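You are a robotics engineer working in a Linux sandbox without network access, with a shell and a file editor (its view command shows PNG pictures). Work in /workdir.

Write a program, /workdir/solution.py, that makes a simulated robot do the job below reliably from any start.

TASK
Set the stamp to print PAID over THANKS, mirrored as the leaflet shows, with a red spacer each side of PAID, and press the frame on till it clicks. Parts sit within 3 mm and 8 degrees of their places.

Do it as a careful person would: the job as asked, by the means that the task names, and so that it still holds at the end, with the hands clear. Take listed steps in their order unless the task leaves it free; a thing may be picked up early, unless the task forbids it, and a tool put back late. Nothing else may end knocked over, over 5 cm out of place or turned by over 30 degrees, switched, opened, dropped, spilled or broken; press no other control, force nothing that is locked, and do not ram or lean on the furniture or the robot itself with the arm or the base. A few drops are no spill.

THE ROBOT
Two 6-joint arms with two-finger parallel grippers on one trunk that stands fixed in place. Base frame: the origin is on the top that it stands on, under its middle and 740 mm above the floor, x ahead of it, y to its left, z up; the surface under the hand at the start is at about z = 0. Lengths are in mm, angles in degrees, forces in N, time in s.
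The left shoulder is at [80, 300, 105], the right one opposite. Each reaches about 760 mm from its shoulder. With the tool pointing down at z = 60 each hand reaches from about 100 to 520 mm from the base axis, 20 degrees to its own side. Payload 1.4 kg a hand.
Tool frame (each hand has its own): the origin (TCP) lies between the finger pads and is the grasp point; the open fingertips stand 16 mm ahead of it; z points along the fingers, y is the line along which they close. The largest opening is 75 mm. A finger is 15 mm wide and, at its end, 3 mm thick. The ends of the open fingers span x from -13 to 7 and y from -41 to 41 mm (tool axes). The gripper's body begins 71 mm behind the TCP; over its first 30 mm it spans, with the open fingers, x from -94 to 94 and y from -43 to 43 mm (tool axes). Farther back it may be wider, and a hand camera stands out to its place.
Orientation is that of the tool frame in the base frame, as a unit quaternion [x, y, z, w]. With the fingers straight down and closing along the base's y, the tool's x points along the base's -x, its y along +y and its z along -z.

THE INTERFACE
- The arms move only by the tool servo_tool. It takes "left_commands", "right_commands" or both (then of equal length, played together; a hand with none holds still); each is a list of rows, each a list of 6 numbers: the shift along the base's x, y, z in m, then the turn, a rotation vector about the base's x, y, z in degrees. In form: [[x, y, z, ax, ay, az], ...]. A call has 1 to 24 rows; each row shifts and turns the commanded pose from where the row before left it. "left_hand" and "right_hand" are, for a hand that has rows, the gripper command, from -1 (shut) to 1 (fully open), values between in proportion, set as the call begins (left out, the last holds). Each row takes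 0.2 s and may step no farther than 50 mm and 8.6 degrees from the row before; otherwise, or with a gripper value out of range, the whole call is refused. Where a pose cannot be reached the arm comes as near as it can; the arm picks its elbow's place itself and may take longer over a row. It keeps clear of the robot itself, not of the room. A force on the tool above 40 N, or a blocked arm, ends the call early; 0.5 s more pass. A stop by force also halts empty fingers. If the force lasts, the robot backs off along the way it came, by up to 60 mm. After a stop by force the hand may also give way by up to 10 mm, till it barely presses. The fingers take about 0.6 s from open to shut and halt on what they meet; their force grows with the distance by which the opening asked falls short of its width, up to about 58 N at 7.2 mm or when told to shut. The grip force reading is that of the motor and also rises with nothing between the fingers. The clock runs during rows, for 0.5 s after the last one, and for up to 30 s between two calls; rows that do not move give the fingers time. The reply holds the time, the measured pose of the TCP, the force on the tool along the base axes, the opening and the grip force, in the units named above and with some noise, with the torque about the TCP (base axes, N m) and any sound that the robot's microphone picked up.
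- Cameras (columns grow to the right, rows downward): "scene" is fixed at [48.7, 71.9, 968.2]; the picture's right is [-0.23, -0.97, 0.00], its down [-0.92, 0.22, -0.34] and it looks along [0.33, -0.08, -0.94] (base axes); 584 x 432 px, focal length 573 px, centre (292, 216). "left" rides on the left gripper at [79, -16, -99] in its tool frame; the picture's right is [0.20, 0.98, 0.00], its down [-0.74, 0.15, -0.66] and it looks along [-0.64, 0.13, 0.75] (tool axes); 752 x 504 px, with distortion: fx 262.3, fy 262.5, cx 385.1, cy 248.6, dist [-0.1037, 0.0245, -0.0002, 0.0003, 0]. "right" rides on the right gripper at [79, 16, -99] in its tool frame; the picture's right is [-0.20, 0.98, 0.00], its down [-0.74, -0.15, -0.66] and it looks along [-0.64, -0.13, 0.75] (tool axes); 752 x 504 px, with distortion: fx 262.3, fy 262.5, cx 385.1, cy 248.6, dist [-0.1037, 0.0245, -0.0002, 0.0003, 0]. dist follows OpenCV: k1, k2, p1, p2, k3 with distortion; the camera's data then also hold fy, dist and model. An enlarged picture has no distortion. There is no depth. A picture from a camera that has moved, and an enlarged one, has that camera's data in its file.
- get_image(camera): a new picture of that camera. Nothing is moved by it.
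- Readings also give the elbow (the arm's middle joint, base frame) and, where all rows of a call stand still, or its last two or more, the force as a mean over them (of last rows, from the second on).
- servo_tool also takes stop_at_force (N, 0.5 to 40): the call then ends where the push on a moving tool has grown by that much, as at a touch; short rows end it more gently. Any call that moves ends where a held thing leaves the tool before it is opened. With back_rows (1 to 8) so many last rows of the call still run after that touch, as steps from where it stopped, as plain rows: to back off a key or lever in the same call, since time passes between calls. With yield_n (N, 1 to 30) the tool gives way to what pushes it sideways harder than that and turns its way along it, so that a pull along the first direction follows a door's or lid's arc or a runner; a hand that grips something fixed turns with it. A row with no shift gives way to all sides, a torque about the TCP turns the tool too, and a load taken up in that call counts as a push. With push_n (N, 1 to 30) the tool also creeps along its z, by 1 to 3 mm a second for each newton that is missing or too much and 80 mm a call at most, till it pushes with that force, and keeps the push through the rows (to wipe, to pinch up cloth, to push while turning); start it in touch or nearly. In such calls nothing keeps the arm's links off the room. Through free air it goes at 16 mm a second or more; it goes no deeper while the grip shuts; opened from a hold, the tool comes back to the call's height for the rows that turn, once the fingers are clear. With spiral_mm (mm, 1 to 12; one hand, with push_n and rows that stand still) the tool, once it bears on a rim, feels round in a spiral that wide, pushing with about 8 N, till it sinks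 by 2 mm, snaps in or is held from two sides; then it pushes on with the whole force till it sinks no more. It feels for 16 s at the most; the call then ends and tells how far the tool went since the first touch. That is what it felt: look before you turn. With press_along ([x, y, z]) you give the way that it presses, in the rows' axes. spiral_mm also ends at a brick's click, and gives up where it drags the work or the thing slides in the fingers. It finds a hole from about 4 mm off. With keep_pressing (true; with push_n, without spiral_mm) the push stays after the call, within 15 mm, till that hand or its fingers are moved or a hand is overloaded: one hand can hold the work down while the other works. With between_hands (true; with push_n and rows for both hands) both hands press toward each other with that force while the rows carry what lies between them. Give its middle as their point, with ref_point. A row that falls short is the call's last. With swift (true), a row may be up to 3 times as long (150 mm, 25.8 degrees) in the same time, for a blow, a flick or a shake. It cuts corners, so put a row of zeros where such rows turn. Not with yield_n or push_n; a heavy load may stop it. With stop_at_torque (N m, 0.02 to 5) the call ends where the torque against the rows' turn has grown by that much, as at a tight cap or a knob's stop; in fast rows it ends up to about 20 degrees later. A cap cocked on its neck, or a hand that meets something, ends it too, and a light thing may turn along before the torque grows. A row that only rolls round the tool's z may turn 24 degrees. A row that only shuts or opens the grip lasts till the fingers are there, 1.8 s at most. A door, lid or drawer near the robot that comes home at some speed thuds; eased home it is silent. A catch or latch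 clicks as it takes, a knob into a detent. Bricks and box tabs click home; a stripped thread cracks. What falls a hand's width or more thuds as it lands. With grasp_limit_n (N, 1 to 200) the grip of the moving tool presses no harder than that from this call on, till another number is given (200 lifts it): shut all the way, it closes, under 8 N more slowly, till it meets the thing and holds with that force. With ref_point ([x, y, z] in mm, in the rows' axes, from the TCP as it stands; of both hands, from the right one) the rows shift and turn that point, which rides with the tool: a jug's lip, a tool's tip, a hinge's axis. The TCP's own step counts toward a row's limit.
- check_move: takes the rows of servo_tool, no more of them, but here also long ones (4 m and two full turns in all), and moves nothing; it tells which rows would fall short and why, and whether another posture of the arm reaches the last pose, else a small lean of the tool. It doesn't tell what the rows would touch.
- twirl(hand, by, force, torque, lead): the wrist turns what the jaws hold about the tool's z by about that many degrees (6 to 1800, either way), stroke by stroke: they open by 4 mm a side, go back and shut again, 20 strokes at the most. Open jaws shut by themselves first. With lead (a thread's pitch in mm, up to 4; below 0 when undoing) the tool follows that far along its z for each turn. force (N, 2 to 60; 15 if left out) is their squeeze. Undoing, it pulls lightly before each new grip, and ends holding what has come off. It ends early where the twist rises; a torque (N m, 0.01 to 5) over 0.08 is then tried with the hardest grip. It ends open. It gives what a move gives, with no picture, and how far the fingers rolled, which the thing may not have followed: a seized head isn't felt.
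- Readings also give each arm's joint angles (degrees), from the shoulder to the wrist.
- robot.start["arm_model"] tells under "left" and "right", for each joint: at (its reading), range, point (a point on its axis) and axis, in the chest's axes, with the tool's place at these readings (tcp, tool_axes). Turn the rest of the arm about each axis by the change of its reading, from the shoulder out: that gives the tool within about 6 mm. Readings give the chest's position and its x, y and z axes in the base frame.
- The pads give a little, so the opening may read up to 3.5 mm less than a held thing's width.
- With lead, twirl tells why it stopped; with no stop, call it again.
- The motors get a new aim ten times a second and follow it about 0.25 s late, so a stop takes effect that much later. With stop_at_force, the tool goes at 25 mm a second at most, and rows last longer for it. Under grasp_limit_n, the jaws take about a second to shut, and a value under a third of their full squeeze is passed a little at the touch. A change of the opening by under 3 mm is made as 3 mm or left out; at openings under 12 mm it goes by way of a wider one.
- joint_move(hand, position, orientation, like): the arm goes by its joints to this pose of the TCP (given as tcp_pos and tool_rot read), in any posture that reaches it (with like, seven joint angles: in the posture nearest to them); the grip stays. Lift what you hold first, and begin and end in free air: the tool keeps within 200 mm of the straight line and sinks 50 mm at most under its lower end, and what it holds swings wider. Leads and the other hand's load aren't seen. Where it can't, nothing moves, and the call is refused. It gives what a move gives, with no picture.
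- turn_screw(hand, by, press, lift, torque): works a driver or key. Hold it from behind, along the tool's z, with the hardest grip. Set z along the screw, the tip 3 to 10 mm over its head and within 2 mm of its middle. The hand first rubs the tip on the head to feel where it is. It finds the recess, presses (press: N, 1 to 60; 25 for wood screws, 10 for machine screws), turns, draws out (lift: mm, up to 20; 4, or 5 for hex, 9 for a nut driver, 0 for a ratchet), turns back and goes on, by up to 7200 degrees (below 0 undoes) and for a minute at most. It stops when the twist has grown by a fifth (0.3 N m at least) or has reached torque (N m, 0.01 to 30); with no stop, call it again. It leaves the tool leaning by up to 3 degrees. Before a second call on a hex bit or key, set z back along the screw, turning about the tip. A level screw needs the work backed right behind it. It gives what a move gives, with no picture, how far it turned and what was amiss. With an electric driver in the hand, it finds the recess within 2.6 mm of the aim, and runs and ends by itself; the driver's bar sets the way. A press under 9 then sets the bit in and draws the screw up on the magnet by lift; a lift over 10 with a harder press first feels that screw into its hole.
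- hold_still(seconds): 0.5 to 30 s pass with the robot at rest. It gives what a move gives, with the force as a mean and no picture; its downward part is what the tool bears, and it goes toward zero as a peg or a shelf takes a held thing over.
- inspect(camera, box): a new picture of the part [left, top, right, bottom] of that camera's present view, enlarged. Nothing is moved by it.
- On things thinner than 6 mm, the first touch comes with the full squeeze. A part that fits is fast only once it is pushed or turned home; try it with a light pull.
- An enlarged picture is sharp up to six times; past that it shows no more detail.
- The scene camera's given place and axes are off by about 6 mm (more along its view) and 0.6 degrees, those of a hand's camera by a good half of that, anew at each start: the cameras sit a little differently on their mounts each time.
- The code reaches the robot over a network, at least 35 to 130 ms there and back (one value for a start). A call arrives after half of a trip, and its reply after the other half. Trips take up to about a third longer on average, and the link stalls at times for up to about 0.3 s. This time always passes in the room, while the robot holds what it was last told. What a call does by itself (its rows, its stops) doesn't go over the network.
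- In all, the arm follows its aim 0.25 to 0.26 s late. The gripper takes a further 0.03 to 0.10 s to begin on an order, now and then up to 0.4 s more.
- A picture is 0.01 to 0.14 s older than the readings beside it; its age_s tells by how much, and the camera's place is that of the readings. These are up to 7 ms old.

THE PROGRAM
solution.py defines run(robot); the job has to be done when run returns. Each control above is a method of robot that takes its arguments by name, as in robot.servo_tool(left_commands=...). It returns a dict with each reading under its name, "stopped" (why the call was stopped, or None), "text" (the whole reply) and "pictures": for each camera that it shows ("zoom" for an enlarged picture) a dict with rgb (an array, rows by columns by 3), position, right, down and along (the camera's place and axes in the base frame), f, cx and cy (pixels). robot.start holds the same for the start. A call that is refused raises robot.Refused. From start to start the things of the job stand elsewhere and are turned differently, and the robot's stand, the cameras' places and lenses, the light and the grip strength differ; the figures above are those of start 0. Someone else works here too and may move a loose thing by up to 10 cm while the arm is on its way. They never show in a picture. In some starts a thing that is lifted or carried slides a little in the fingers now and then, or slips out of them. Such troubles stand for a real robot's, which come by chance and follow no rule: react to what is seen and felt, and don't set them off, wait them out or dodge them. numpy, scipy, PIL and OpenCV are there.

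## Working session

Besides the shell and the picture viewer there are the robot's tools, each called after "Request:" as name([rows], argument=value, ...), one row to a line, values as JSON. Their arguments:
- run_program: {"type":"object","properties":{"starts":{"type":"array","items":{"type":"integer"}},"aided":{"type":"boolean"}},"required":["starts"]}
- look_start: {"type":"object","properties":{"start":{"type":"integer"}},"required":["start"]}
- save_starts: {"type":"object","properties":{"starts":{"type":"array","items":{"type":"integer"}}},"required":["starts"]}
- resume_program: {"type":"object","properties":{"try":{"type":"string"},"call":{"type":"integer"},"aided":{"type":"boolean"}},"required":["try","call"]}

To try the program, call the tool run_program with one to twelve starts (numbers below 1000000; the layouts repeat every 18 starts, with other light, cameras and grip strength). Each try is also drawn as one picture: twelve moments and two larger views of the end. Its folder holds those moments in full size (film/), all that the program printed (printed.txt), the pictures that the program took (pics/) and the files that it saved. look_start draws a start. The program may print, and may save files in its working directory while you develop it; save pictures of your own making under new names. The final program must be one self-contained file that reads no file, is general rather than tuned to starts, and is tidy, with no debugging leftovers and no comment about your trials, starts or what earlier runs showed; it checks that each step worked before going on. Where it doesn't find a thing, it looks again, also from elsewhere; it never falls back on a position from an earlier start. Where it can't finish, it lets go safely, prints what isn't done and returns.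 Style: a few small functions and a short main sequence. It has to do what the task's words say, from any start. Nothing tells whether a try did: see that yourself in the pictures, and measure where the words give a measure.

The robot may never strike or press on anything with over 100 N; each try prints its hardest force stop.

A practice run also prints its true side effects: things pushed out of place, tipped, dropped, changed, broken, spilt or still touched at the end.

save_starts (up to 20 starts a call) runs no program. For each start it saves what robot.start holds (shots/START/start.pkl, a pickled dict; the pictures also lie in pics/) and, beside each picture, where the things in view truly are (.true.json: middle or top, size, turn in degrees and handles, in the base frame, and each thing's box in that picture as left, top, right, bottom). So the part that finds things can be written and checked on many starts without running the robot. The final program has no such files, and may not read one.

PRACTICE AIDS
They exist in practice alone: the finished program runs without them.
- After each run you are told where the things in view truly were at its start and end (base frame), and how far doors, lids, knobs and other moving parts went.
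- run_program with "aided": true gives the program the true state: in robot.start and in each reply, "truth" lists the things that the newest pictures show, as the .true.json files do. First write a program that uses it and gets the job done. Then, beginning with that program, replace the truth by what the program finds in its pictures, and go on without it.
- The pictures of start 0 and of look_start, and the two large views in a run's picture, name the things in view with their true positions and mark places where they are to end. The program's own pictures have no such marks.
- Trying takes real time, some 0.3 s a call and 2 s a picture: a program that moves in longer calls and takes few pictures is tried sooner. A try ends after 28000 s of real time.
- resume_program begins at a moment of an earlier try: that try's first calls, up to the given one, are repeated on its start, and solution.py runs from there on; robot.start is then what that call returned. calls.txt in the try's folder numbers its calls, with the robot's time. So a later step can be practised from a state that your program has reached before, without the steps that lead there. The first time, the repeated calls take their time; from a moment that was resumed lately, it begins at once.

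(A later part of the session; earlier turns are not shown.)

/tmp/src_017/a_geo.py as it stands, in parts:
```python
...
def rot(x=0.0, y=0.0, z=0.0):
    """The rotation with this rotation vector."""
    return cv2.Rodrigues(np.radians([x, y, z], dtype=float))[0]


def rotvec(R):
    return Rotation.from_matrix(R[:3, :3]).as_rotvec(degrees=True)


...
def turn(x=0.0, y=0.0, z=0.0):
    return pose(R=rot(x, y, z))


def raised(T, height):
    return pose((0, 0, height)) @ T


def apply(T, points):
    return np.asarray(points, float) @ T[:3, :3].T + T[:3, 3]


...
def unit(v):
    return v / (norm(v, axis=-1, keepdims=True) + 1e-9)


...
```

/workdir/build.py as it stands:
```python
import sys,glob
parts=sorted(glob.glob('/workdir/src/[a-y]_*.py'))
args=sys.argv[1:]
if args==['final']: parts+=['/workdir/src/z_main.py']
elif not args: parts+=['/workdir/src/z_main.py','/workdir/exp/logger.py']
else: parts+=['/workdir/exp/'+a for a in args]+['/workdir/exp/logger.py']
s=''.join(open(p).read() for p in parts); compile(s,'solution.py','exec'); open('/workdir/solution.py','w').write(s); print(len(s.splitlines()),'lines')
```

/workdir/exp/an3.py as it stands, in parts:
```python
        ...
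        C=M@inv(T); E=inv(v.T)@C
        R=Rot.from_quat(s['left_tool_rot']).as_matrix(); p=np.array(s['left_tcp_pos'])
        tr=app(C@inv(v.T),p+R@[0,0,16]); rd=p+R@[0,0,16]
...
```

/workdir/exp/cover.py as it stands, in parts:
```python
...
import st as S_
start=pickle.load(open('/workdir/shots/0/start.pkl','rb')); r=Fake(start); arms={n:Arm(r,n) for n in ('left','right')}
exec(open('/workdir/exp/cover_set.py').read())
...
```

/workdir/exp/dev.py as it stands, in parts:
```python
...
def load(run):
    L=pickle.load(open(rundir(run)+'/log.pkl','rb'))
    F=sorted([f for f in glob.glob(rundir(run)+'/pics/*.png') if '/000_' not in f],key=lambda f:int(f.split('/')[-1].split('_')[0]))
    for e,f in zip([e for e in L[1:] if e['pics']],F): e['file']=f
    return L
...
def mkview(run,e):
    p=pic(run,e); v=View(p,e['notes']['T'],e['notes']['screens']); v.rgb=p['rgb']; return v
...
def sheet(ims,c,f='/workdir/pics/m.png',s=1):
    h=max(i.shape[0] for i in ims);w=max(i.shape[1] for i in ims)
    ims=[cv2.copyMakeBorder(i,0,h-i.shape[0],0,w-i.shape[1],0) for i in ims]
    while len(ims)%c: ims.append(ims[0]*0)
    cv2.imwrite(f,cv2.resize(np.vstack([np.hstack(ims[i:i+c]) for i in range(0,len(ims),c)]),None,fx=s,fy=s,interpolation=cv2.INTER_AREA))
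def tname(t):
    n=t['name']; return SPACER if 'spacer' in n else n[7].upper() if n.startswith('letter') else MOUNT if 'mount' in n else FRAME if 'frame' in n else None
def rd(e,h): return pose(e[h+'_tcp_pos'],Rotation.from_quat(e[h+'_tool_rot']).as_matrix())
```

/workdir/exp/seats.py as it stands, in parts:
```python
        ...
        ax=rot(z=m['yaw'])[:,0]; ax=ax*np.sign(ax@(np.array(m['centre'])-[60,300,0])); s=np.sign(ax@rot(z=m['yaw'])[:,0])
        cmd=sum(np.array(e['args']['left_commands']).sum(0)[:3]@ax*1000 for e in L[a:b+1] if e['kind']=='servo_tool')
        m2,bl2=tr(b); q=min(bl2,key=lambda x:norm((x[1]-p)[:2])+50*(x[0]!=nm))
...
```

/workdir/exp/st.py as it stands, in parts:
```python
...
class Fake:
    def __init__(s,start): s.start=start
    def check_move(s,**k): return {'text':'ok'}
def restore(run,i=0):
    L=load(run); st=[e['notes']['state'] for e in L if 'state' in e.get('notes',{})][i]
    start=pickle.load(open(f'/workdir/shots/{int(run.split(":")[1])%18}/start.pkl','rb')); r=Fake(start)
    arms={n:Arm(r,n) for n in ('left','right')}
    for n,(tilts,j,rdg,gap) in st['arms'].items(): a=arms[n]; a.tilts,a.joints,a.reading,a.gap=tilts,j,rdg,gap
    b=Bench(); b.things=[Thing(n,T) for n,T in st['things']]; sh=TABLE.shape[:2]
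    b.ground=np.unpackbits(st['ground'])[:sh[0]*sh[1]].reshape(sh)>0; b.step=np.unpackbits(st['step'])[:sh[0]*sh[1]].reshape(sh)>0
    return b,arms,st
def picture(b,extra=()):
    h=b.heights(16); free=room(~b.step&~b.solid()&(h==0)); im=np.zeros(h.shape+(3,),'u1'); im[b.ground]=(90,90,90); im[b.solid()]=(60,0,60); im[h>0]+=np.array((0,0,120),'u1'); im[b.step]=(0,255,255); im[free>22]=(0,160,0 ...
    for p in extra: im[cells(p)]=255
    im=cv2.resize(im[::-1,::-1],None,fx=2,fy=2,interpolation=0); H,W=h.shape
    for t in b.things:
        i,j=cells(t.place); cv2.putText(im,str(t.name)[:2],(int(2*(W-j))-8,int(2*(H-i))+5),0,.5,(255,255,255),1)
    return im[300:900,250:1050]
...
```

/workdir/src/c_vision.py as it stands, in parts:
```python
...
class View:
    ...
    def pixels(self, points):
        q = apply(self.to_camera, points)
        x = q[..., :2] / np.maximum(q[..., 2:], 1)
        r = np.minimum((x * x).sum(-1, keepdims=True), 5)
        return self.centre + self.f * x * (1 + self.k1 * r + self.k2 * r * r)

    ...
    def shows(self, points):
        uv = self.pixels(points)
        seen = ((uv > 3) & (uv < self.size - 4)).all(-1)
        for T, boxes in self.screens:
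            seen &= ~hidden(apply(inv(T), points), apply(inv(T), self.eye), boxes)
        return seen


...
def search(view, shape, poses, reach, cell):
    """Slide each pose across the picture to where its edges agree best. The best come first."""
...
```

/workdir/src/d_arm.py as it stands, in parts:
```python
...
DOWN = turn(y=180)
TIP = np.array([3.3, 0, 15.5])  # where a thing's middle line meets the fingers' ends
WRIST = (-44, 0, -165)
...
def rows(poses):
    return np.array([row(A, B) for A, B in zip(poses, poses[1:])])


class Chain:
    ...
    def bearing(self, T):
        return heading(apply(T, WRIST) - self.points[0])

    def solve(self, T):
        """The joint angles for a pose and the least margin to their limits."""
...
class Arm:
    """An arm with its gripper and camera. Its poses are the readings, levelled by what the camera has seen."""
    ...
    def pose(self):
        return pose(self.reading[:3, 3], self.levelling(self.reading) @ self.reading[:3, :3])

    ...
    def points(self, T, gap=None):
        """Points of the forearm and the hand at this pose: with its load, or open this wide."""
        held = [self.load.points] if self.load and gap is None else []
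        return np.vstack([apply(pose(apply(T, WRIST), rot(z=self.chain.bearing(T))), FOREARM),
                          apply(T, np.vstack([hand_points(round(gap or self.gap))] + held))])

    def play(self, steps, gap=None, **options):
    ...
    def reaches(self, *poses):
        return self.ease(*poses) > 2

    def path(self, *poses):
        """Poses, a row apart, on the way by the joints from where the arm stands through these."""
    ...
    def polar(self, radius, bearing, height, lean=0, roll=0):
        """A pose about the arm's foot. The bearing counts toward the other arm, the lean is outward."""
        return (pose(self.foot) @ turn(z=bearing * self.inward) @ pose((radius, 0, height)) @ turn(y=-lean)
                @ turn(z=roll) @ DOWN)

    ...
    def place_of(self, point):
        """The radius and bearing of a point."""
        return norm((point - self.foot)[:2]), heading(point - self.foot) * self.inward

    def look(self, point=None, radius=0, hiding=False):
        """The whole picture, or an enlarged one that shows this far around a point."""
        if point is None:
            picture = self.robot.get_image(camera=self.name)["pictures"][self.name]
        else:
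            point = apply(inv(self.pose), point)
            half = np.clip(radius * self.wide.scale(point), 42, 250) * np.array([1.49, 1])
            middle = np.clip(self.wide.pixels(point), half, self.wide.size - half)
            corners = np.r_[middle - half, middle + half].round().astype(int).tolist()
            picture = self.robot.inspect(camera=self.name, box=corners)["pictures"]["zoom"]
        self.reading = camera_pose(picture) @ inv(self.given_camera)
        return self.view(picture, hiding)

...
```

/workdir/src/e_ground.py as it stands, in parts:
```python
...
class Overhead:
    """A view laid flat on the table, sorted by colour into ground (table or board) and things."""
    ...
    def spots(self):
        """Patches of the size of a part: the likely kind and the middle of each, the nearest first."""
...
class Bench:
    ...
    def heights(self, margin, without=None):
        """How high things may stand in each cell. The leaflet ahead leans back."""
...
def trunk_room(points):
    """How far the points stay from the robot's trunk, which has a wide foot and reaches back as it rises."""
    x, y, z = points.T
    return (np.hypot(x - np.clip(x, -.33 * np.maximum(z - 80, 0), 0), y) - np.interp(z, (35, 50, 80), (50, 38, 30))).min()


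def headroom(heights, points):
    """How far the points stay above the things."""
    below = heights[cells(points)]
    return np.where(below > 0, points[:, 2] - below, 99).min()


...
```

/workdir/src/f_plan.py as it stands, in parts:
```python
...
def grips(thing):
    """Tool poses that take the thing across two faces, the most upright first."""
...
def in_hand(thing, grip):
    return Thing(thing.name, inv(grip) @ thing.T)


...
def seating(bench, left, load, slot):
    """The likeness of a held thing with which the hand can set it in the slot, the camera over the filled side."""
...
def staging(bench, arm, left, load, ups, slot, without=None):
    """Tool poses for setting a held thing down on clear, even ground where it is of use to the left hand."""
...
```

```bash
cd /workdir/exp && cat > cm.py <<'E'
from dev import *
import re,collections
from st import Fake
start=pickle.load(open('/workdir/shots/0/start.pkl','rb')); r=Fake(start); arms={n:Arm(r,n) for n in ('left','right')}
kinds=collections.Counter(); D=[]
for d in sorted(glob.glob('/workdir/runs/01[5-9]_start*'))+sorted(glob.glob('/workdir/runs/02*_start*')):
    L=pickle.load(open(d+'/log.pkl','rb')); last=L[0]
    for e in L:
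        if 'left_tcp_pos' in e: last=e
        if e['kind']=='check_move':
            kinds[re.sub(r'-?\d+(\.\d+)?','#',e['text'])[:230].replace('right','left')]+=1
            h='left' if 'left_commands' in e['args'] else 'right'; T=rd(last,h); P=[]
            for c in e['args'][h+'_commands']: T=pose(T[:3,3]+np.array(c[:3])*1000,rot(*c[3:])@T[:3,:3]); P.append(T)
            D.append((d[-11:],e['n'],h,np.array(P),e['text']))
pickle.dump(D,open('/tmp/cm.pkl','wb'))
for k,n in kinds.most_common(14): print(n,repr(k))
print(arms['right'].chain.limits, arms['right'].chain.points)
for x in [x for x in D if x[0].endswith('9_start9') and 1046<x[1]<1052]: print(x[1],len(x[3]),x[4])
E
python cm.py
```

```text
2908 'every row is in reach'
217 "left hand would fall short: row #, #, # (row #: the arm would meet the robot's body; short by # mm and # degrees; no clear posture reaches the last pose from here)"
146 "left hand would fall short: row # (row #: the arm would meet the robot's body; short by # mm and # degrees; no clear posture reaches the last pose from here; it does with the tool turned by [#, #, #] degrees about the base axes)"
119 "left hand would fall short: row #, #, #, #, # (row #: the arm would meet the robot's body; short by # mm and # degrees; no clear posture reaches the last pose from here; it does with the tool turned by [#, #, #] degrees about the "
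105 "left hand would fall short: row #, #, #, #, #, # (row #: the arm would meet the robot's body; short by # mm and # degrees; no clear posture reaches the last pose from here; it does with the tool turned by [#, #, #] degrees about t"
95 "left hand would fall short: row #, #, #, # (row #: the arm would meet the robot's body; short by # mm and # degrees; no clear posture reaches the last pose from here)"
93 "left hand would fall short: row #, # (row #: the arm would meet the robot's body; short by # mm and # degrees; no clear posture reaches the last pose from here; it does with the tool turned by [#, #, #] degrees about the base axes"
76 "left hand would fall short: row #, #, #, #, # (row #: the arm would meet the robot's body; short by # mm and # degrees; no clear posture reaches the last pose from here)"
69 "left hand would fall short: row #, # (row #: the arm would meet the robot's body; short by # mm and # degrees; no clear posture reaches the last pose from here)"
67 "left hand would fall short: row #, #, #, #, #, #, # (row #: the arm would meet the robot's body; short by # mm and # degrees; no clear posture reaches the last pose from here)"
60 "left hand would fall short: row #, #, #, # (row #: the arm would meet the robot's body; short by # mm and # degrees; no clear posture reaches the last pose from here; it does with the tool turned by [#, #, #] degrees about the ba"
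50 "left hand would fall short: row #, #, # (row #: the arm would meet the robot's body; short by # mm and # degrees; no clear posture reaches the last pose from here; it does with the tool turned by [#, #, #] degrees about the base "
42 "left hand would fall short: row #, #, #, # (row #: the arm would meet the robot's body; short by # mm and # degrees; no clear posture reaches the last pose from here; it does with the tool turned by [#, #, #] degrees about the bas"
34 "left hand would fall short: row #, #, # (row #: the arm would meet the robot's body; short by # mm and # degrees; no clear posture reaches the last pose from here; it does with the tool turned by [#, #, #] degrees about the base a"
[[-148.  173.]
 [ -88.  118.]
 [  35.  175.]
 [ -88.   88.]
 [   2.  178.]
 [-118.  118.]] [[  59.9 -299.9   64. ]
 [  79.9 -299.7  104.9]
 [ 198.  -298.9  341.1]
 [ 449.8 -297.1  355.7]
 [ 486.9 -296.9  280.5]
 [ 446.4 -296.9  246.5]]
1047 15 right hand would fall short: row 13, 14, 15 (row 13: the arm would meet the robot's body; short by 4.0 mm and 5.0 degrees; no clear posture reaches the last pose from here)
1048 15 right hand would fall short: row 13, 14, 15 (row 13: the arm would meet the robot's body; short by 6.0 mm and 3.0 degrees; no clear posture reaches the last pose from here)
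1049 16 right hand would fall short: row 14, 15, 16 (row 14: the arm would meet the robot's body; short by 5.0 mm and 5.0 degrees; no clear posture reaches the last pose from here)
1050 24 right hand would fall short: row 21, 22, 23, 24 (row 21: the arm would meet the robot's body; short by 3.0 mm and 6.0 degrees; no clear posture reaches the last pose from here)
1051 16 right hand would fall short: row 14, 15, 16 (row 14: the arm would meet the robot's body; short by 5.0 mm and 2.0 degrees; no clear posture reaches the last pose from here)
```

```bash
cd /workdir/exp && cat > cm2.py <<'E'
from dev import *
import re
from st import Fake
start=pickle.load(open('/workdir/shots/0/start.pkl','rb')); r=Fake(start); arms={n:Arm(r,n) for n in ('left','right')}
D=pickle.load(open('/tmp/cm.pkl','rb')); out=[]; seen=set()
for run,n,h,P,text in D:
    a=arms[h]; m=re.search(r'\(row (\d+): ([^;]*);',text); k=int(m[1])-1 if m else len(P)
    for i,T in enumerate(P[:k+1]):
        if a.place_of(T[:3,3])[0]>270 and i<k: continue
        key=(h,i==k,*(T[:3,3]//6),*(rotvec(T[:3,:3]@DOWN[:3,:3])//4))
        if key in seen: continue
        seen.add(key); q,ease=a.chain.solve(T); out.append((h,i==k,m[2] if i==k else '',T,q,run,n))
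pickle.dump(out,open('/tmp/cm2.pkl','wb')); print(len(out),sum(o[1] for o in out))
import collections; print(collections.Counter(o[2] for o in out))
E
python cm2.py; cat > cm3.py <<'E'
from dev import *
from st import Fake
start=pickle.load(open('/workdir/shots/0/start.pkl','rb')); r=Fake(start); arms={n:Arm(r,n) for n in ('left','right')}
O=[o for o in pickle.load(open('/tmp/cm2.pkl','rb')) if o[2] in ('',"the arm would meet the robot's body")]
bad=np.array([o[1] for o in O]); Q=np.array([o[4] for o in O])
def rz(o,p): w=apply(o[3],p)-arms[o[0]].foot; return np.hypot(*w[:2]),w[2]
F={'q2q3':Q[:,1:3],'tcp':np.array([rz(o,(0,0,0)) for o in O]),'cam':np.array([rz(o,(79,16*(1 if o[0]=='right' else -1),-99)) for o in O]),'wrist':np.array([rz(o,WRIST) for o in O]),'q3q4':Q[:,2:4],'q4q6':Q[:,[3,5]]}
ims=[]
for k,f in F.items():
    im=np.full((420,420,3),255,'u1'); lo,hi=np.percentile(f,0,0),np.percentile(f,99.5,0); u=((f-lo)/(hi-lo)*400+10).astype(int)
    for b in (0,1):
        for x,y in u[bad==b]: cv2.circle(im,(int(x),int(420-y)),1+b,(0,0,255) if b else (0,160,0),-1)
    cv2.putText(im,f'{k} {lo.round()} {hi.round()}',(3,15),0,.5,0,1); ims.append(im)
sheet(ims,3)
E
python cm3.py
```

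```text
14720 338
Counter({'': 14382, "the arm would meet the robot's body": 338})
```

View /workdir/pics/m.png

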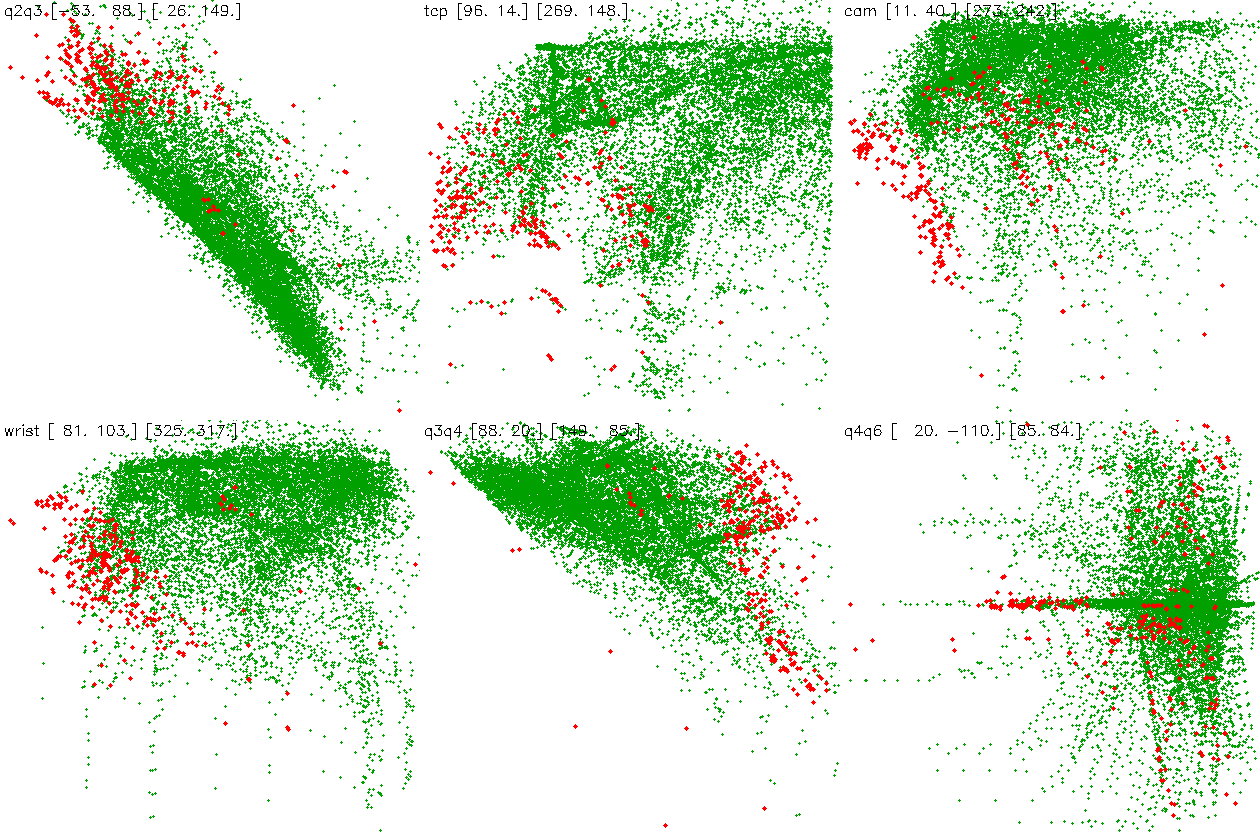

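```bash
cd /workdir/exp && cat > cm4.py <<'E'
from dev import *
from st import Fake
from scipy.optimize import minimize
start=pickle.load(open('/workdir/shots/0/start.pkl','rb')); r=Fake(start); arms={n:Arm(r,n) for n in ('left','right')}
O=[o for o in pickle.load(open('/tmp/cm2.pkl','rb')) if trunk_room(arms[o[0]].points(o[3],30))>45 and arms[o[0]].place_of(o[3][:3,3])[0]<240]
bad=np.array([o[1] for o in O]); print(len(O),bad.sum())
TT=np.array([turn(z=-arms[o[0]].chain.bearing(o[3]))@pose(-arms[o[0]].foot)@o[3] for o in O]); Q=np.array([o[4] for o in O]); S=np.array([1 if o[0]=='right' else -1 for o in O])
up=np.c_[np.sin(np.radians(Q[:,1])),0*Q[:,1],np.cos(np.radians(Q[:,1]))]
def seg(p,a,d,l): t=np.clip(((p-a)*d).sum(1),0,l); return norm(p-a-t[:,None]*d,axis=1)
def pt(c): return np.einsum('nij,nj->ni',TT[:,:3,:3],np.c_[np.full(len(S),c[0]),S*c[1],np.full(len(S),c[2])])+TT[:,:3,3]
def parts(x):
    H=[(pt(x[0:3]),x[3]),(pt((x[4],0,x[5])),x[6]),(pt((x[7],0,x[8])),x[9])]
    return np.array([f-rr for p,rr in H for f in (seg(p,np.zeros(3),np.array([[0,0,1.]]),x[10]),seg(p,np.array([20,0,105.]),up,264)+x[11])])
def loss(x):
    m=parts(x).min(0); return (np.logaddexp(0,np.where(bad,m,-m)/2)*np.where(bad,4,1)).sum()+((x-x0)**2).sum()*.002
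x0=np.array([79,16,-99,75, 60,-85,70, 0,-130,75, 90,10.])
for it in range(2):
    x=minimize(loss,x0 if it==0 else x,method='Powell').x; m=parts(x); print(x.round(0),loss(x)); mm=m.min(0)
print('bad margins',np.percentile(mm[bad],[5,25,50,75,90,97]).round(1),'ok',np.percentile(mm[~bad],[0,.3,1,3]).round(1),np.bincount(m.argmin(0)[bad],minlength=6))
E
python cm4.py
```

```text
10830 301
[  93.   16. -137.   67.   53.  -85.   70.  -20.  -83.  134.   90.    9.] 1329.585926255575
[  93.   16. -137.   67.   53.  -85.   70.  -20.  -83.  134.   90.    9.] 1329.574187468454
bad margins [-18.1 -10.9  -7.   -3.3   0.6   8.3] ok [-14.8  -6.7  -1.9   3.8] [  1 155   0   0   0 145]
```

```bash
cd /workdir/exp && cat > near.py <<'E'
from dev import *
from st import Fake
start=pickle.load(open('/workdir/shots/0/start.pkl','rb')); r=Fake(start); arms={n:Arm(r,n) for n in ('left','right')}
def own(a,T):
    q,ease=a.chain.solve(T); P=apply(turn(z=-a.chain.bearing(T))@pose(-a.foot)@T,[(93,16*a.inward,-137),(-20,0,-83)])-[20,0,105]
    d=rot(y=q[1])@Z; t=np.clip(P@d,0,264); return ease,(norm(P-t[:,None]*d,axis=1)-[58,125])
if __name__=='__main__':
  for name,arm,p,yaw,foot in (('9S','right',(33,-160),42,0),('3D','right',(130,-335),None,0),('5I','left',(-87,45),None,0)):
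    a=arms[arm]
    if yaw is None:
        s=int(name[0]); yaw=0
        for f in glob.glob(f'/workdir/shots/{s}/pics/*.true.json'):
            for t in json.load(open(f))['things']:
                if tname(t)==name[1]: yaw=t['yaw']; print(t)
    res=[]
    for k,lean,side in product(range(4),range(-60,61,12),(0,-12,12,-24,24,-36,36)):
        T=pose((*p,foot+15))@turn(z=yaw+90*k)@DOWN@turn(x=side)@turn(y=lean)@pose(-TIP)
        e,o=own(a,T); e2,o2=own(a,raised(T,38))
        if min(e,e2)>2:
            P=a.points(T,28); res.append((min(o.min(),o2.min()),k,lean,side,round(min(e,e2)),np.minimum(o,o2).round(),round(trunk_room(P)),round(P[:,2].min())))
    res=[x for x in res if x[6]>0 and x[7]>2]; print(name,a.place_of(np.array([*p,0])),len(res))
    for side in (0,12,24,36):
        for x in sorted([x for x in res if abs(x[3])==side],key=lambda x:-x[0])[:4]: print('   ',*x[1:])
E
python near.py
```

```text
9S (np.float64(142.4626968718478), np.float64(100.88400803826117)) 86
    0 36 0 10 [65. 43.] 51 7
    0 24 0 15 [69. 37.] 57 9
    0 12 0 18 [74. 24.] 46 12
    0 0 0 21 [79. 11.] 36 14
    0 36 12 6 [90. 48.] 35 3
    0 24 12 10 [96. 45.] 32 6
    0 12 12 13 [100.  38.] 8 8
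    0 36 -12 13 [38. 37.] 56 3
    0 -24 24 10 [118.  27.] 15 6
    2 0 -24 6 [164.  25.] 25 7
    1 -12 -24 17 [43. 24.] 31 6
    0 -36 24 9 [113.  19.] 42 5
    1 0 -36 8 [71. 47.] 7 4
    1 -12 -36 10 [62. 37.] 32 3
    1 -24 -36 12 [50. 23.] 56 3
    3 0 36 3 [199.  20.] 12 4
{'name': 'letter d block', 'centre': [130.0, -335.0, 13.0], 'size': [14.0, 16.0, 26.0], 'yaw': 53.0, 'tilt': 0, 'foot_top_z': [0.0, 26.0], 'box': [504, 225, 514, 237]}
{'name': 'letter d block', 'centre': [130.0, -335.0, 13.0], 'size': [14.0, 16.0, 26.0], 'yaw': 53.0, 'tilt': 0, 'foot_top_z': [0.0, 26.0]}
{'name': 'letter d block', 'centre': [130.0, -335.0, 13.0], 'size': [14.0, 16.0, 26.0], 'yaw': 53.0, 'tilt': 0, 'foot_top_z': [0.0, 26.0]}
3D (np.float64(78.39655604680604), np.float64(-26.597735588543003)) 75
    3 36 0 8 [2. 7.] 295 7
    3 24 0 11 [-10.  -5.] 271 9
    3 12 0 14 [-20. -24.] 248 12
    0 36 0 11 [ -7. -24.] 216 7
    3 36 12 7 [21.  8.] 283 3
    3 24 12 10 [13. -3.] 258 6
    3 36 -12 8 [-6.  6.] 297 3
    0 36 -12 9 [ 24. -16.] 221 3
    3 12 24 10 [ 33. -14.] 226 5
    0 12 -24 7 [ 71. -17.] 247 5
    0 0 -24 6 [ 82. -22.] 249 7
    3 12 -24 12 [-19. -22.] 280 5
    0 0 -36 2 [99. -4.] 270 4
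    3 0 36 8 [ 49. -21.] 192 4
    3 0 -36 10 [  2. -34.] 274 4
    3 -12 36 7 [ 45. -36.] 173 3
5I (np.float64(294.3732664492481), np.float64(119.93560096423724)) 21
    3 -48 0 25 [106. 101.] 17 9
    3 -24 -12 38 [136. 143.] 14 9
    2 0 -12 36 [134. 142.] 5 11
    3 -36 -12 39 [124. 128.] 19 8
    2 12 -12 28 [122. 143.] 8 8
    3 -24 -24 29 [145. 144.] 30 6
    3 -12 -24 18 [146. 144.] 28 6
    3 0 -24 8 [138. 135.] 7 7
    3 -36 -24 34 [134. 137.] 31 5
    3 -24 -36 19 [149. 140.] 32 3
    3 -12 -36 8 [148. 134.] 30 3
    2 -12 -36 25 [ 94. 101.] 37 3
    2 -24 -36 18 [109.  90.] 29 3
```

```bash
cd /workdir/exp && cat > t5.py <<'E'
from near import *
import re
D=pickle.load(open('/tmp/cm.pkl','rb')); a=arms['right']; seen=set()
for run,n,h,P,text in D:
    if run.endswith('19_start9') and 1044<n<1129:
        m=re.search(r'\(row (\d+)',text); k=int(m[1])-1 if m else len(P)-1
        key=tuple(P[-1].round(1)[:3,:3].ravel())
        if key in seen: continue
        seen.add(key); print(n,k+1,len(P),P[k][:3,3].round(),P[-1][:3,3].round(),a.chain.solve(P[k])[0].round(),own(a,P[k])[1].round(),own(a,P[-1])[1].round(),round(trunk_room(a.points(P[k],28))),text[-75:])
b,ar,st=__import__('st').restore('19:9',1); thing=b.things[st['thing']]; print(st['arm'],thing.name,thing.T.round(2)); arm=ar['right']; heights=b.heights(3,thing)
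for g in grips(thing):
    P=arm.points(raised(g,-thing.foot),28); print(arm.chain.solve(g)[0].round(),round(arm.ease(g,raised(g,38))),round(headroom(heights,P)),round(trunk_room(P)),own(arm,g)[1].round())
E
python t5.py
```

```text
1045 17 19 [  31. -156.   70.] [  31. -156.   32.] [ 88. -22. 135.  67.  89.  45.] [91. 20.] [81. 13.] 35 y 4.0 mm and 4.0 degrees; no clear posture reaches the last pose from here)
1047 13 15 [  27. -160.   70.] [  27. -160.   32.] [ 120.  -35.  141.   72.   89. -103.] [149.  -2.] [134. -11.] 77 y 4.0 mm and 5.0 degrees; no clear posture reaches the last pose from here)
1056 16 18 [  31. -157.   72.] [  31. -157.   34.] [ 98. -30. 138.  65.  99.  55.] [96. 12.] [84.  2.] 56 y 3.0 mm and 3.0 degrees; no clear posture reaches the last pose from here)
1058 13 16 [  27. -153.   82.] [  28. -157.   34.] [103. -31. 136.  62.  84. -23.] [ 7. 19.] [-2.  3.] 39 does with the tool turned by [-15.0, 0.0, 3.0] degrees about the base axes)
1061 19 20 [  34. -153.   51.] [  34. -154.   32.] [ 80. -10. 134.  65.  82.  37.] [80. 28.] [75. 25.] 43  19.0 mm and 0.0 degrees; no clear posture reaches the last pose from here)
1063 9 12 [  23. -163.   75.] [  24. -162.   32.] [135. -33. 141.  71. 100. -80.] [125.  -3.] [117. -16.] 88 y 3.0 mm and 4.0 degrees; no clear posture reaches the last pose from here)
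1072 17 19 [  30. -158.   73.] [  30. -158.   35.] [111. -36. 141.  65. 111.  67.] [94.  2.] [84. -8.] 68 y 3.0 mm and 4.0 degrees; no clear posture reaches the last pose from here)
1078 5 7 [  29. -158.   73.] [  29. -158.   35.] [ 95. -43. 144.  58.  75. -35.] [ 8. -3.] [ -2. -14.] 60 does with the tool turned by [-14.0, 0.0, 5.0] degrees about the base axes)
1084 21 22 [  36. -151.   51.] [  36. -152.   32.] [ 75.   2. 129.  69.  76.  30.] [73. 39.] [70. 38.] 62  19.0 mm and 0.0 degrees; no clear posture reaches the last pose from here)
1086 8 12 [  20. -167.   76.] [  22. -164.   32.] [145. -27. 141.  71. 107. -62.] [95. -3.] [ 93. -18.] 101 y 2.0 mm and 5.0 degrees; no clear posture reaches the last pose from here)
1095 15 24 [  25. -174.   93.] [  35. -165.   32.] [ 72. -42. 141.  70.  76.  50.] [95. -9.] [123. -44.] 112 y 2.0 mm and 6.0 degrees; no clear posture reaches the last pose from here)
1098 19 21 [  27. -160.   73.] [  27. -160.   35.] [127. -36. 142.  69. 125.  84.] [93. -5.] [ 90. -14.] 76 y 4.0 mm and 5.0 degrees; no clear posture reaches the last pose from here)
1104 6 9 [  26. -163.   78.] [  31. -160.   35.] [ 87. -48. 145.  61.  66. -43.] [ 11. -12.] [  6. -30.] 74 oes with the tool turned by [-14.0, -1.0, 6.0] degrees about the base axes)
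1110 23 24 [  38. -149.   50.] [  38. -150.   31.] [ 72.  13. 124.  74.  72.  24.] [66. 46.] [65. 48.] 57  19.0 mm and 0.0 degrees; another posture of the arm reaches the last pose)
1112 7 13 [  15. -172.   75.] [  20. -166.   31.] [147. -18. 138.  72. 109. -46.] [64.  4.] [ 65. -16.] 106 y 3.0 mm and 6.0 degrees; no clear posture reaches the last pose from here)
1120 18 24 [  38. -175.   97.] [  37. -167.   31.] [ 54. -34. 140.  79.  72.  71.] [140. -11.] [ 93. -47.] 94 y 5.0 mm and 5.0 degrees; no clear posture reaches the last pose from here)
1122 5 5 [  27. -156.   32.] [  27. -156.   32.] [109. -17. 140.  55.  89. -24.] [ 5. 19.] [ 5. 19.] 19 oes with the tool turned by [-10.0, 11.0, 0.0] degrees about the base axes)
left S [[   0.77   -0.64   -0.     19.1 ]
 [   0.64    0.77   -0.   -170.47]
 [   0.      0.      1.     21.28]
 [   0.      0.      0.      1.  ]]
[ 92. -23. 143.  60.  90.  52.] 18 99 43 [89.  2.]
[128. -33. 148.  65.  90. -92.] 14 99 81 [123. -15.]
[ 96. -42. 151.  71.  90. 146.] -28 99 44 [160. -29.]
[113. -18. 139.  58.  90. -17.] 20 99 25 [-8. 13.]
[104. -31. 145.  60. 101.  63.] 19 99 66 [94. -6.]
[ 112.  -30.  145.   69.   79. -109.] 9 99 70 [135.  -9.]
[106. -29. 144.  75.  95. 156.] -38 99 28 [179. -12.]
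[109. -31. 146.  54.  86. -20.] 24 99 50 [-18.  -4.]
[ 83. -12. 139.  62.  82.  42.] 16 99 39 [81. 13.]
[144. -29. 149.  63. 102. -75.] 15 99 83 [104. -18.]
[ 79. -55. 157.  70.  81. 129.] -11 99 62 [139. -46.]
[116.  -4. 132.  64.  93. -14.] 15 99 -3 [ 7. 32.]
[119. -34. 147.  62. 114.  78.] 17 99 74 [ 96. -13.]
[  98.  -22.  141.   74.   70. -124.] -6 99 58 [147.  -1.]
[111. -15. 138.  80.  98. 163.] -45 99 27 [197.   6.]
[102. -45. 152.  52.  79. -26.] 23 99 68 [-19. -21.]
[ 77.  -1. 135.  66.  76.  34.] 13 99 60 [73. 24.]
[158. -20. 149.  63. 111. -60.] 15 99 90 [ 78. -17.]
[ 49. -58. 162.  73.  66. 100.] 7 99 83 [120. -56.]
[118.   9. 125.  70.  95. -11.] 9 99 -29 [18. 47.]
[136. -31. 147.  67. 126.  97.] 11 99 85 [102. -17.]
[  87.  -11.  137.   80.   64. -139.] -21 99 37 [160.   9.]
[115.  -2. 131.  86.  99. 168.] -50 99 12 [214.  24.]
[ 90. -59. 157.  53.  68. -35.] 18 99 90 [ -6. -39.]
[ 72.  12. 130.  70.  72.  27.] 9 99 51 [65. 34.]
[167.  -8. 149.  62. 118. -47.] 6 99 103 [ 52. -14.]
[ 19. -45. 166.  74.  57.  65.] 3 99 107 [ 87. -59.]
[119.  21. 119.  76.  96.  -9.] 3 99 -17 [27. 56.]
```

```bash
cd /workdir && cat > exp/x_probe2.py <<'E'


def run(robot):
    import pickle, re
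    arm = Arm(robot, "right"); out = []
    def probe(tag, goal, back):
        first = pose(back) @ goal
        if not arm.reaches(first): return
        way = arm.path(first); way = [way[i] for i in np.unique(np.linspace(0, len(way) - 1, 5).round().astype(int))]
        k = len(way) - 1
        way += [pose(np.array(back) * s) @ goal for s in np.linspace(1, 0, 21)[1:]]
        text = robot.check_move(right_commands=rows(way).tolist())["text"]
        out.append((tag, way, k, text))
    for bearing in (0, 100):
        arm.play(rows(arm.path(arm.polar(260 if bearing == 0 else 190, min(bearing, 75), 110))))
        for roll, lean, side, z in product((0, 30, -30, 60, -60, 90, -90), (-45, -30, -15, 0, 15), (0, 25, -25), (28,)):
            goal = pose(arm.foot) @ turn(z=bearing) @ pose((70, 0, z)) @ turn(y=-lean) @ turn(x=side) @ turn(z=roll) @ DOWN
            probe((bearing, roll, lean, side, z), goal, rot(z=bearing) @ [160 if bearing == 0 else 110, 0, 0])
    for name, p, yaw, hub in (("S", (33, -160), 42, (190, 70)), ("D", (130, -335), 53, (230, -25))):
        arm.play(rows(arm.path(arm.polar(*hub, 110))))
        for k, lean, side in product(range(4), range(-48, 49, 12), (0, -15, 15, -30, 30)):
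            goal = pose((*p, 16)) @ turn(z=yaw + 90 * k) @ DOWN @ turn(x=side) @ turn(y=lean) @ pose(-TIP)
            if arm.reaches(goal) and arm.points(goal, 28)[:, 2].min() > 1:
                probe((name, k, lean, side), goal, unit(goal[:3, 3] * [1, 1, 0] - arm.foot) * 30 + [0, 0, 50])
    pickle.dump(out, open("probe.pkl", "wb"))
E
python build.py x_probe2.py
```

```text
1277 lines
```

Request:
run_program(starts=[9], aided=true)

```text
start 9: the program ran to its end; ended at 70 s after 343 calls; force stops 0; side effects: none; picture: runs/020_start9/film.png
truly, at the start (base frame, mm): stamp mount middle [285.0, 198.0, 18.0], turned 58.0 degrees; blank spacer middle [302.0, -17.0, 19.0], turned 77.0 degrees; letter p block middle [452.0, -138.0, 21.0], turned -35.0 degrees; letter a block middle [268.0, -129.0, 21.0], turned -99.0 degrees; letter i block middle [80.0, 30.0, 13.0], turned -42.0 degrees; letter d block middle [138.0, -51.0, 13.0], turned -135.0 degrees; blank spacer middle [269.0, 62.0, 19.0], turned -34.0 degrees; letter t block middle [174.0, 55.0, 21.0], turned -75.0 degrees; letter h block middle [402.0, -171.0, 21.0], turned -53.0 degrees; letter a block middle [355.0, -164.0, 21.0], turned 33.0 degrees; letter n block middle [430.0, 61.0, 21.0], turned -165.0 degrees; letter k block middle [287.0, -169.0, 21.0], turned -14.0 degrees; letter s block middle [33.0, -160.0, 13.0], turned 42.0 degrees; type frame middle [435.0, -50.0, 13.0], turned -90.0 degrees; stamp leaflet middle [570.0, 220.0, 133.0], turned -90.0 degrees; letter l block middle [315.0, -78.0, 21.0], turned 176.0 degrees
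truly, at the end (base frame, mm): stamp mount middle [285.0, 198.0, 18.0], turned 58.0 degrees; blank spacer middle [302.0, -17.0, 19.0], turned 77.0 degrees; letter p block middle [452.0, -138.0, 21.0], turned -35.0 degrees; letter a block middle [268.0, -129.0, 21.0], turned -99.0 degrees; letter i block middle [80.0, 30.0, 13.0], turned -42.0 degrees; letter d block middle [138.0, -51.0, 13.0], turned -135.0 degrees; blank spacer middle [269.0, 62.0, 19.0], turned -34.0 degrees; letter t block middle [174.0, 55.0, 21.0], turned -75.0 degrees; letter h block middle [402.0, -171.0, 21.0], turned -53.0 degrees; letter a block middle [355.0, -164.0, 21.0], turned 33.0 degrees; letter n block middle [430.0, 61.0, 21.0], turned -165.0 degrees; letter k block middle [287.0, -169.0, 21.0], turned -14.0 degrees; letter s block middle [33.0, -160.0, 13.0], turned 42.0 degrees; type frame middle [435.0, -50.0, 13.0], turned -90.0 degrees; stamp leaflet middle [570.0, 220.0, 133.0], turned -90.0 degrees; letter l block middle [315.0, -78.0, 21.0], turned 176.0 degrees
calls 344 cpu 6
```

```bash
cd /workdir/exp && cat > t6.py <<'E'
from near import *
import re,collections
O=pickle.load(open('/workdir/runs/020_start9/probe.pkl','rb')); a=arms['right']; tab=collections.defaultdict(dict)
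for tag,way,k,text in O:
    m=re.search(r'\(row (\d+): ([^;]*)',text); i=int(m[1]) if m else len(way)
    why='' if not m or 'body' in m[2] else '*'
    if tag[0] in (0,100):
        tab[tag[0],tag[3],tag[2]][tag[1]]='  - ' if i<=k else '%3d%1s'%(a.place_of(way[i-1][:3,3])[0],why)
    elif i>len(way)-5: print(tag,len(way)-i,why,a.chain.solve(way[-1])[0].round(),round(trunk_room(a.points(way[-1],28))),own(a,way[-1])[1].round())
print('bearing side lean | roll -90..90')
for k in sorted(tab): print('%4d %4d %4d'%k,*[tab[k].get(r,'    ') for r in (-90,-60,-30,0,30,60,90)])
E
python t6.py
```

```text
('S', 0, 0, 15) 4  [ 96.  -6. 134.  64.  99.  55.] -2 [108.  32.]
('S', 0, 12, 15) 4  [ 88.   2. 130.  67.  91.  48.] 0 [106.  42.]
('S', 0, 24, 0) 4  [ 75.   4. 132.  64.  77.  30.] 58 [69. 37.]
('S', 0, 24, -15) 4  [ 66.   0. 137.  60.  68.  17.] 71 [33. 25.]
('S', 0, 24, 15) 4  [ 82.  12. 126.  70.  85.  42.] 24 [102.  50.]
('S', 0, 24, -30) 2  [ 56.   1. 141.  58.  57.   2.] 80 [-4. 15.]
('S', 0, 36, 0) 2  [ 71.  17. 127.  69.  73.  24.] 52 [65. 48.]
('S', 0, 36, -15) 0  [ 65.  14. 131.  66.  65.  11.] 56 [32. 40.]
('S', 1, -36, -30) 0  [ 60. -11. 144.  62.  47. -68.] 81 [33.  2.]
('S', 1, -24, -15) 0  [ 79. -25. 146.  56.  62. -49.] 57 [20. -1.]
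('S', 1, -24, -30) 0  [ 71.  -7. 139.  63.  55. -59.] 56 [41. 16.]
('S', 1, -12, -15) 0  [ 89. -17. 141.  58.  71. -42.] 27 [27. 15.]
('S', 1, -12, -30) 0  [ 80.  -2. 134.  65.  62. -53.] 33 [52. 31.]
('S', 3, 0, 30) 4  [ 66.  -5. 139.  73.  78. 111.] 12 [194.  13.]
('D', 0, 36, -15) 4  [ 19.   8. 140.  70.  99. -36.] 224 [ 31. -11.]
('D', 3, -12, 30) 0  [ 15. -20. 148.  69. 118.  53.] 177 [ 38. -42.]
('D', 3, 0, 15) 0  [-11. -25. 147.  65. 103.  27.] 210 [ 13. -37.]
('D', 3, 0, 30) 0  [  3. -12. 144.  68. 112.  44.] 196 [ 40. -26.]
('D', 3, 12, 15) 0  [-17. -11. 142.  66. 100.  23.] 233 [ 14. -19.]
('D', 3, 12, 30) 0  [ -6.  -1. 139.  69. 108.  39.] 221 [ 44. -10.]
('D', 3, 24, 0) 3  [-33.  -1. 138.  67.  88.   4.] 271 [-9. -6.]
('D', 3, 24, 15) 0  [-22.   2. 137.  68.  97.  20.] 255 [20. -2.]
('D', 3, 24, 30) 0  [-13.   9. 134.  72. 104.  35.] 243 [50.  5.]
('D', 3, 36, 0) 0  [-33.  13. 133.  71.  88.   3.] 295 [ 2. 11.]
('D', 3, 36, -15) 0  [-41.  14. 133.  71.  81. -12.] 297 [-5. 11.]
('D', 3, 36, 15) 0  [-26.  15. 132.  72.  95.  18.] 280 [27. 14.]
bearing side lean | roll -90..90
   0  -25  -30  94   86   70   78  102   86   94 
   0  -25  -15 110  110   78  102  134   94  110 
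   0  -25    0 134  126   94  134  158  134  126 
   0  -25   15 150  142  118  150  190  166  126 
   0    0  -30  94   86   70  102   94   86   94 
   0    0  -15 118  102   70  134  126  102  118 
   0    0    0 134  118   86  166  158  126  134 
   0    0   15 142  134  134  198  182  126  134 
   0   25  -30  94   86   70  102   70   86   94 
   0   25  -15 110   86  102  134   78  110  110 
   0   25    0 126   94  134  158  110  126  134 
   0   25   15 134  110  166  190  118  142  150 
 100  -25  -45                  -    -    -      
 100  -25  -30   -    -    -    -    -    -    - 
 100  -25  -15   -    -    -    -    -    -    - 
 100  -25    0 163    -    -    -    -    -    - 
 100  -25   15 174  174  152    -    -    -    - 
 100    0  -45        -    -    -    -    -      
 100    0  -30   -    -    -    -    -    -    - 
 100    0  -15 158    -    -    -    -    -    - 
 100    0    0 163  163    -    -    -    -  163 
 100    0   15 180  174  147    -    -  158    - 
 100   25  -45        -    -    -                
 100   25  -30   -    -    -    -    -    -    - 
 100   25  -15 158  152    -    -    -    -    - 
 100   25    0 169  158    -  158    -    -  169 
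 100   25   15   -  163  169    -  136  169    - 
```

View /workdir/shots/9/pics/000_scene.png

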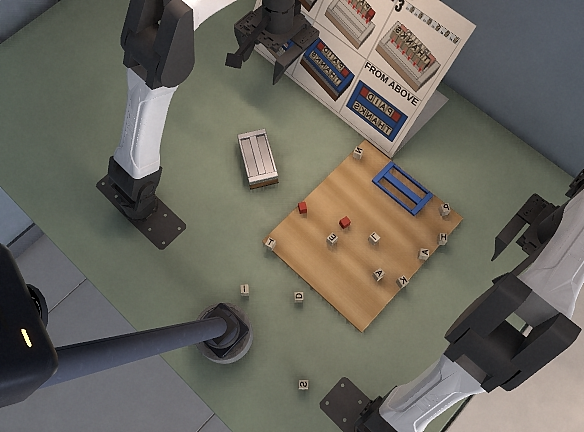

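```bash
cd /workdir/exp && cat > t7.py <<'E'
from near import *
import re
D=pickle.load(open('/tmp/cm.pkl','rb')); a=arms['left']
for run,n,h,P,text in D:
    if run.endswith('19_start2') and 890<n<912:
        m=re.search(r'\(row (\d+)',text); T=P[-1]
        print(n,m and m[1],len(P),T[:3,3].round(),a.chain.solve(T)[0].round(),'cam r',round(a.place_of(apply(T,(79,-16,-99)))[0]),'wrist r',round(a.place_of(apply(T,WRIST))[0]))
for i in (0,1):
  b,ar,st=__import__('st').restore('19:0',i); thing=b.things[st['thing']]; print(st['arm'],thing.name,thing.T.round(2)[:3].tolist(),[(t.name,t.place.round().tolist()) for t in b.things]); arm=ar[st['arm']]; heights=b.heights(3,thing)
  for g in list(grips(thing))[:6]:
    P=arm.points(raised(g,-thing.foot),70); ld=in_hand(thing,g); print(arm.chain.solve(g)[0].round(),round(arm.ease(g,raised(g,38))),round(headroom(heights,P)),round(trunk_room(P)),ld.width,seating(b,ar['left'],ld,st['slot']) is not None, any(staging(b,arm,ar['left'],ld,[Z],st['slot'],thing)))
cv2.imwrite('/workdir/pics/m.png',__import__('st').picture(b))
E
python t7.py
```

```text
891 6 9 [149. 137.  23.] [ 60. -44. 159.  30.  88.  -1.] cam r 66 wrist r 127
892 7 11 [149. 137.  23.] [ 60. -44. 159.  30.  88.  -1.] cam r 66 wrist r 127
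893 8 12 [149. 137.  23.] [ 60. -44. 159.  30.  88.  -1.] cam r 66 wrist r 127
894 9 12 [149. 137.  23.] [ 60. -44. 159.  30.  88.  -1.] cam r 66 wrist r 127
895 8 12 [149. 137.  23.] [ 60. -44. 159.  30.  88.  -1.] cam r 66 wrist r 127
896 9 13 [149. 137.  23.] [ 60. -44. 159.  30.  88.  -1.] cam r 66 wrist r 127
897 9 14 [149. 137.  23.] [ 60. -44. 159.  30.  88.  -1.] cam r 66 wrist r 127
898 14 18 [149. 137.  23.] [ 60. -44. 159.  30.  88.  -1.] cam r 66 wrist r 127
899 9 13 [149. 137.  23.] [ 60. -44. 159.  30.  88.  -1.] cam r 66 wrist r 127
900 None 4 [154. 128.  20.] [ 61.  -1. 130.  51.  89.  -1.] cam r 119 wrist r 242
901 None 2 [154. 128.  58.] [ 61.  -4. 124.  61.  89.  -1.] cam r 119 wrist r 242
right frame [[1.0, -0.07, 0.0, 455.55], [0.07, 1.0, -0.0, -119.63], [-0.0, 0.0, 1.0, 15.2]] [('L', [364.0, -174.0, 18.0]), (None, [108.0, -372.0, 16.0]), (None, [86.0, 214.0, 16.0]), ('mount', [338.0, 84.0, 35.0]), (None, [81.0, -233.0, 16.0]), (None, [444.0, -145.0, 16.0]), (None, [478.0, -142.0, 16.0]), ('E', [308.0, -121.0, 21.0]), (None, [313.0, 76.0, 16.0]), ('frame', [456.0, -120.0, 15.0])]
[23. 52. 52. 76. 90. 18.] 10 -33 337 58.0 True True
[  27.   29.   90.   61.   90. -157.] -39 -33 272 58.0 True True
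[24. 37. 76. 56. 94. 19.] 30 -32 312 58.0 True True
[  25.   40.   71.   80.   86. -160.] -42 -30 300 58.0 True True
[ 21.  70.  20. 101.  87.  17.] -99 -30 359 58.0 False True
[  29.   20.  107.   42.   95. -156.] -38 -34 247 58.0 False True
left frame [[1.0, 0.01, 0.0, 452.57], [-0.01, 1.0, 0.0, -134.51], [-0.0, -0.0, 1.0, 15.51]] [('L', [364.0, -174.0, 18.0]), (None, [108.0, -372.0, 16.0]), (None, [86.0, 214.0, 16.0]), ('mount', [338.0, 84.0, 35.0]), (None, [81.0, -233.0, 16.0]), (None, [444.0, -145.0, 16.0]), (None, [478.0, -142.0, 16.0]), (None, [313.0, 76.0, 16.0]), ('E', [309.0, -121.0, 23.0]), ('frame', [453.0, -135.0, 16.0])]
[45. 73. 16. 86. 90. 45.] -99 51 338 58.0 True True
[  52.   71.   18.   90.   90. -129.] -99 39 255 58.0 True True
[47. 71. 16. 81. 99. 46.] -99 51 305 58.0 True True
[  49.   72.   15.   96.   81. -132.] -99 48 290 58.0 True True
[42. 74. 15. 92. 82. 43.] -99 47 361 58.0 False True
[  55.   77.    5.   88.  100. -127.] -99 9 223 58.0 False True
```

View /workdir/pics/m.png

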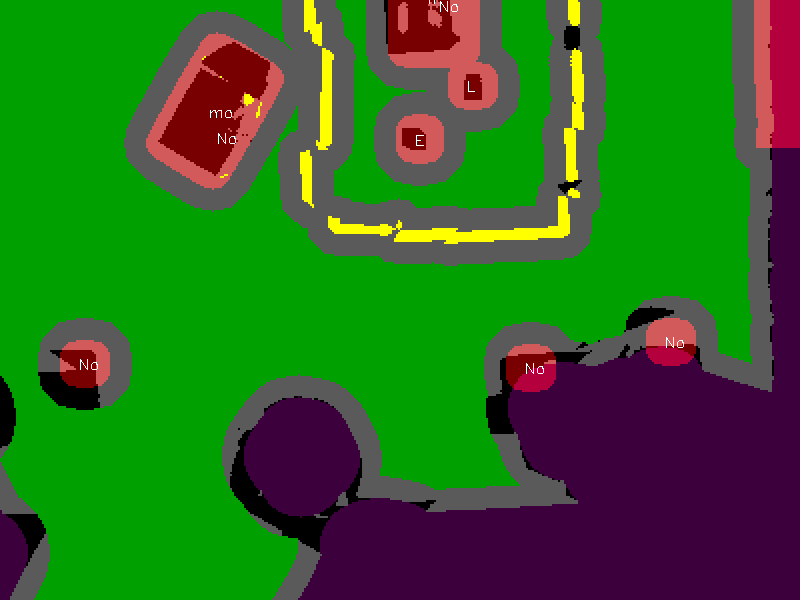

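```bash
cd /workdir/exp && cat > t8.py <<'E'
from dev import *
run='19:5'; L=load(run); ims=[]; I=np.array([-87,45,13.])
for e in L[:720]:
    if e['kind']=='get_image' and 'T' in e.get('notes',{}):
        v=mkview(run,e)
        if v.shows(I[None])[0] and unit(v.eye-I)[2]>.45 and unit(I-v.eye)@v.T[:3,2]>.4:
            f=Overhead(v); print(e['n'],e['notes']['arm'],v.eye.round(),'steep %.2f'%unit(v.eye-I)[2],[(k,p.round().tolist()) for k,p in f.spots() if p[0]<50])
            im=np.ascontiguousarray(v.rgb[...,::-1]); cv2.circle(im,tuple(v.pixels(I).astype(int)),25,(0,255,0),1); cv2.putText(im,str(e['n']),(5,25),0,.9,(0,255,255),2); ims.append(im)
sheet(ims[:6],3,s=.6)
E
python t8.py
```

```text
66 right [  30. -252.  199.] steep 0.50 []
87 left [ 47. 230. 182.] steep 0.60 []
90 left [  2. 261. 180.] steep 0.58 []
515 right [  30. -253.  199.] steep 0.50 []
536 left [ 47. 232. 183.] steep 0.59 []
539 left [  1. 259. 181.] steep 0.59 []
614 left [ 60. 228. 180.] steep 0.58 []
619 left [  9. 252. 183.] steep 0.60 []
672 right [  93. -194.  219.] steep 0.57 []
676 right [  22. -259.  200.] steep 0.50 []
697 left [ 34. 233. 181.] steep 0.60 []
```

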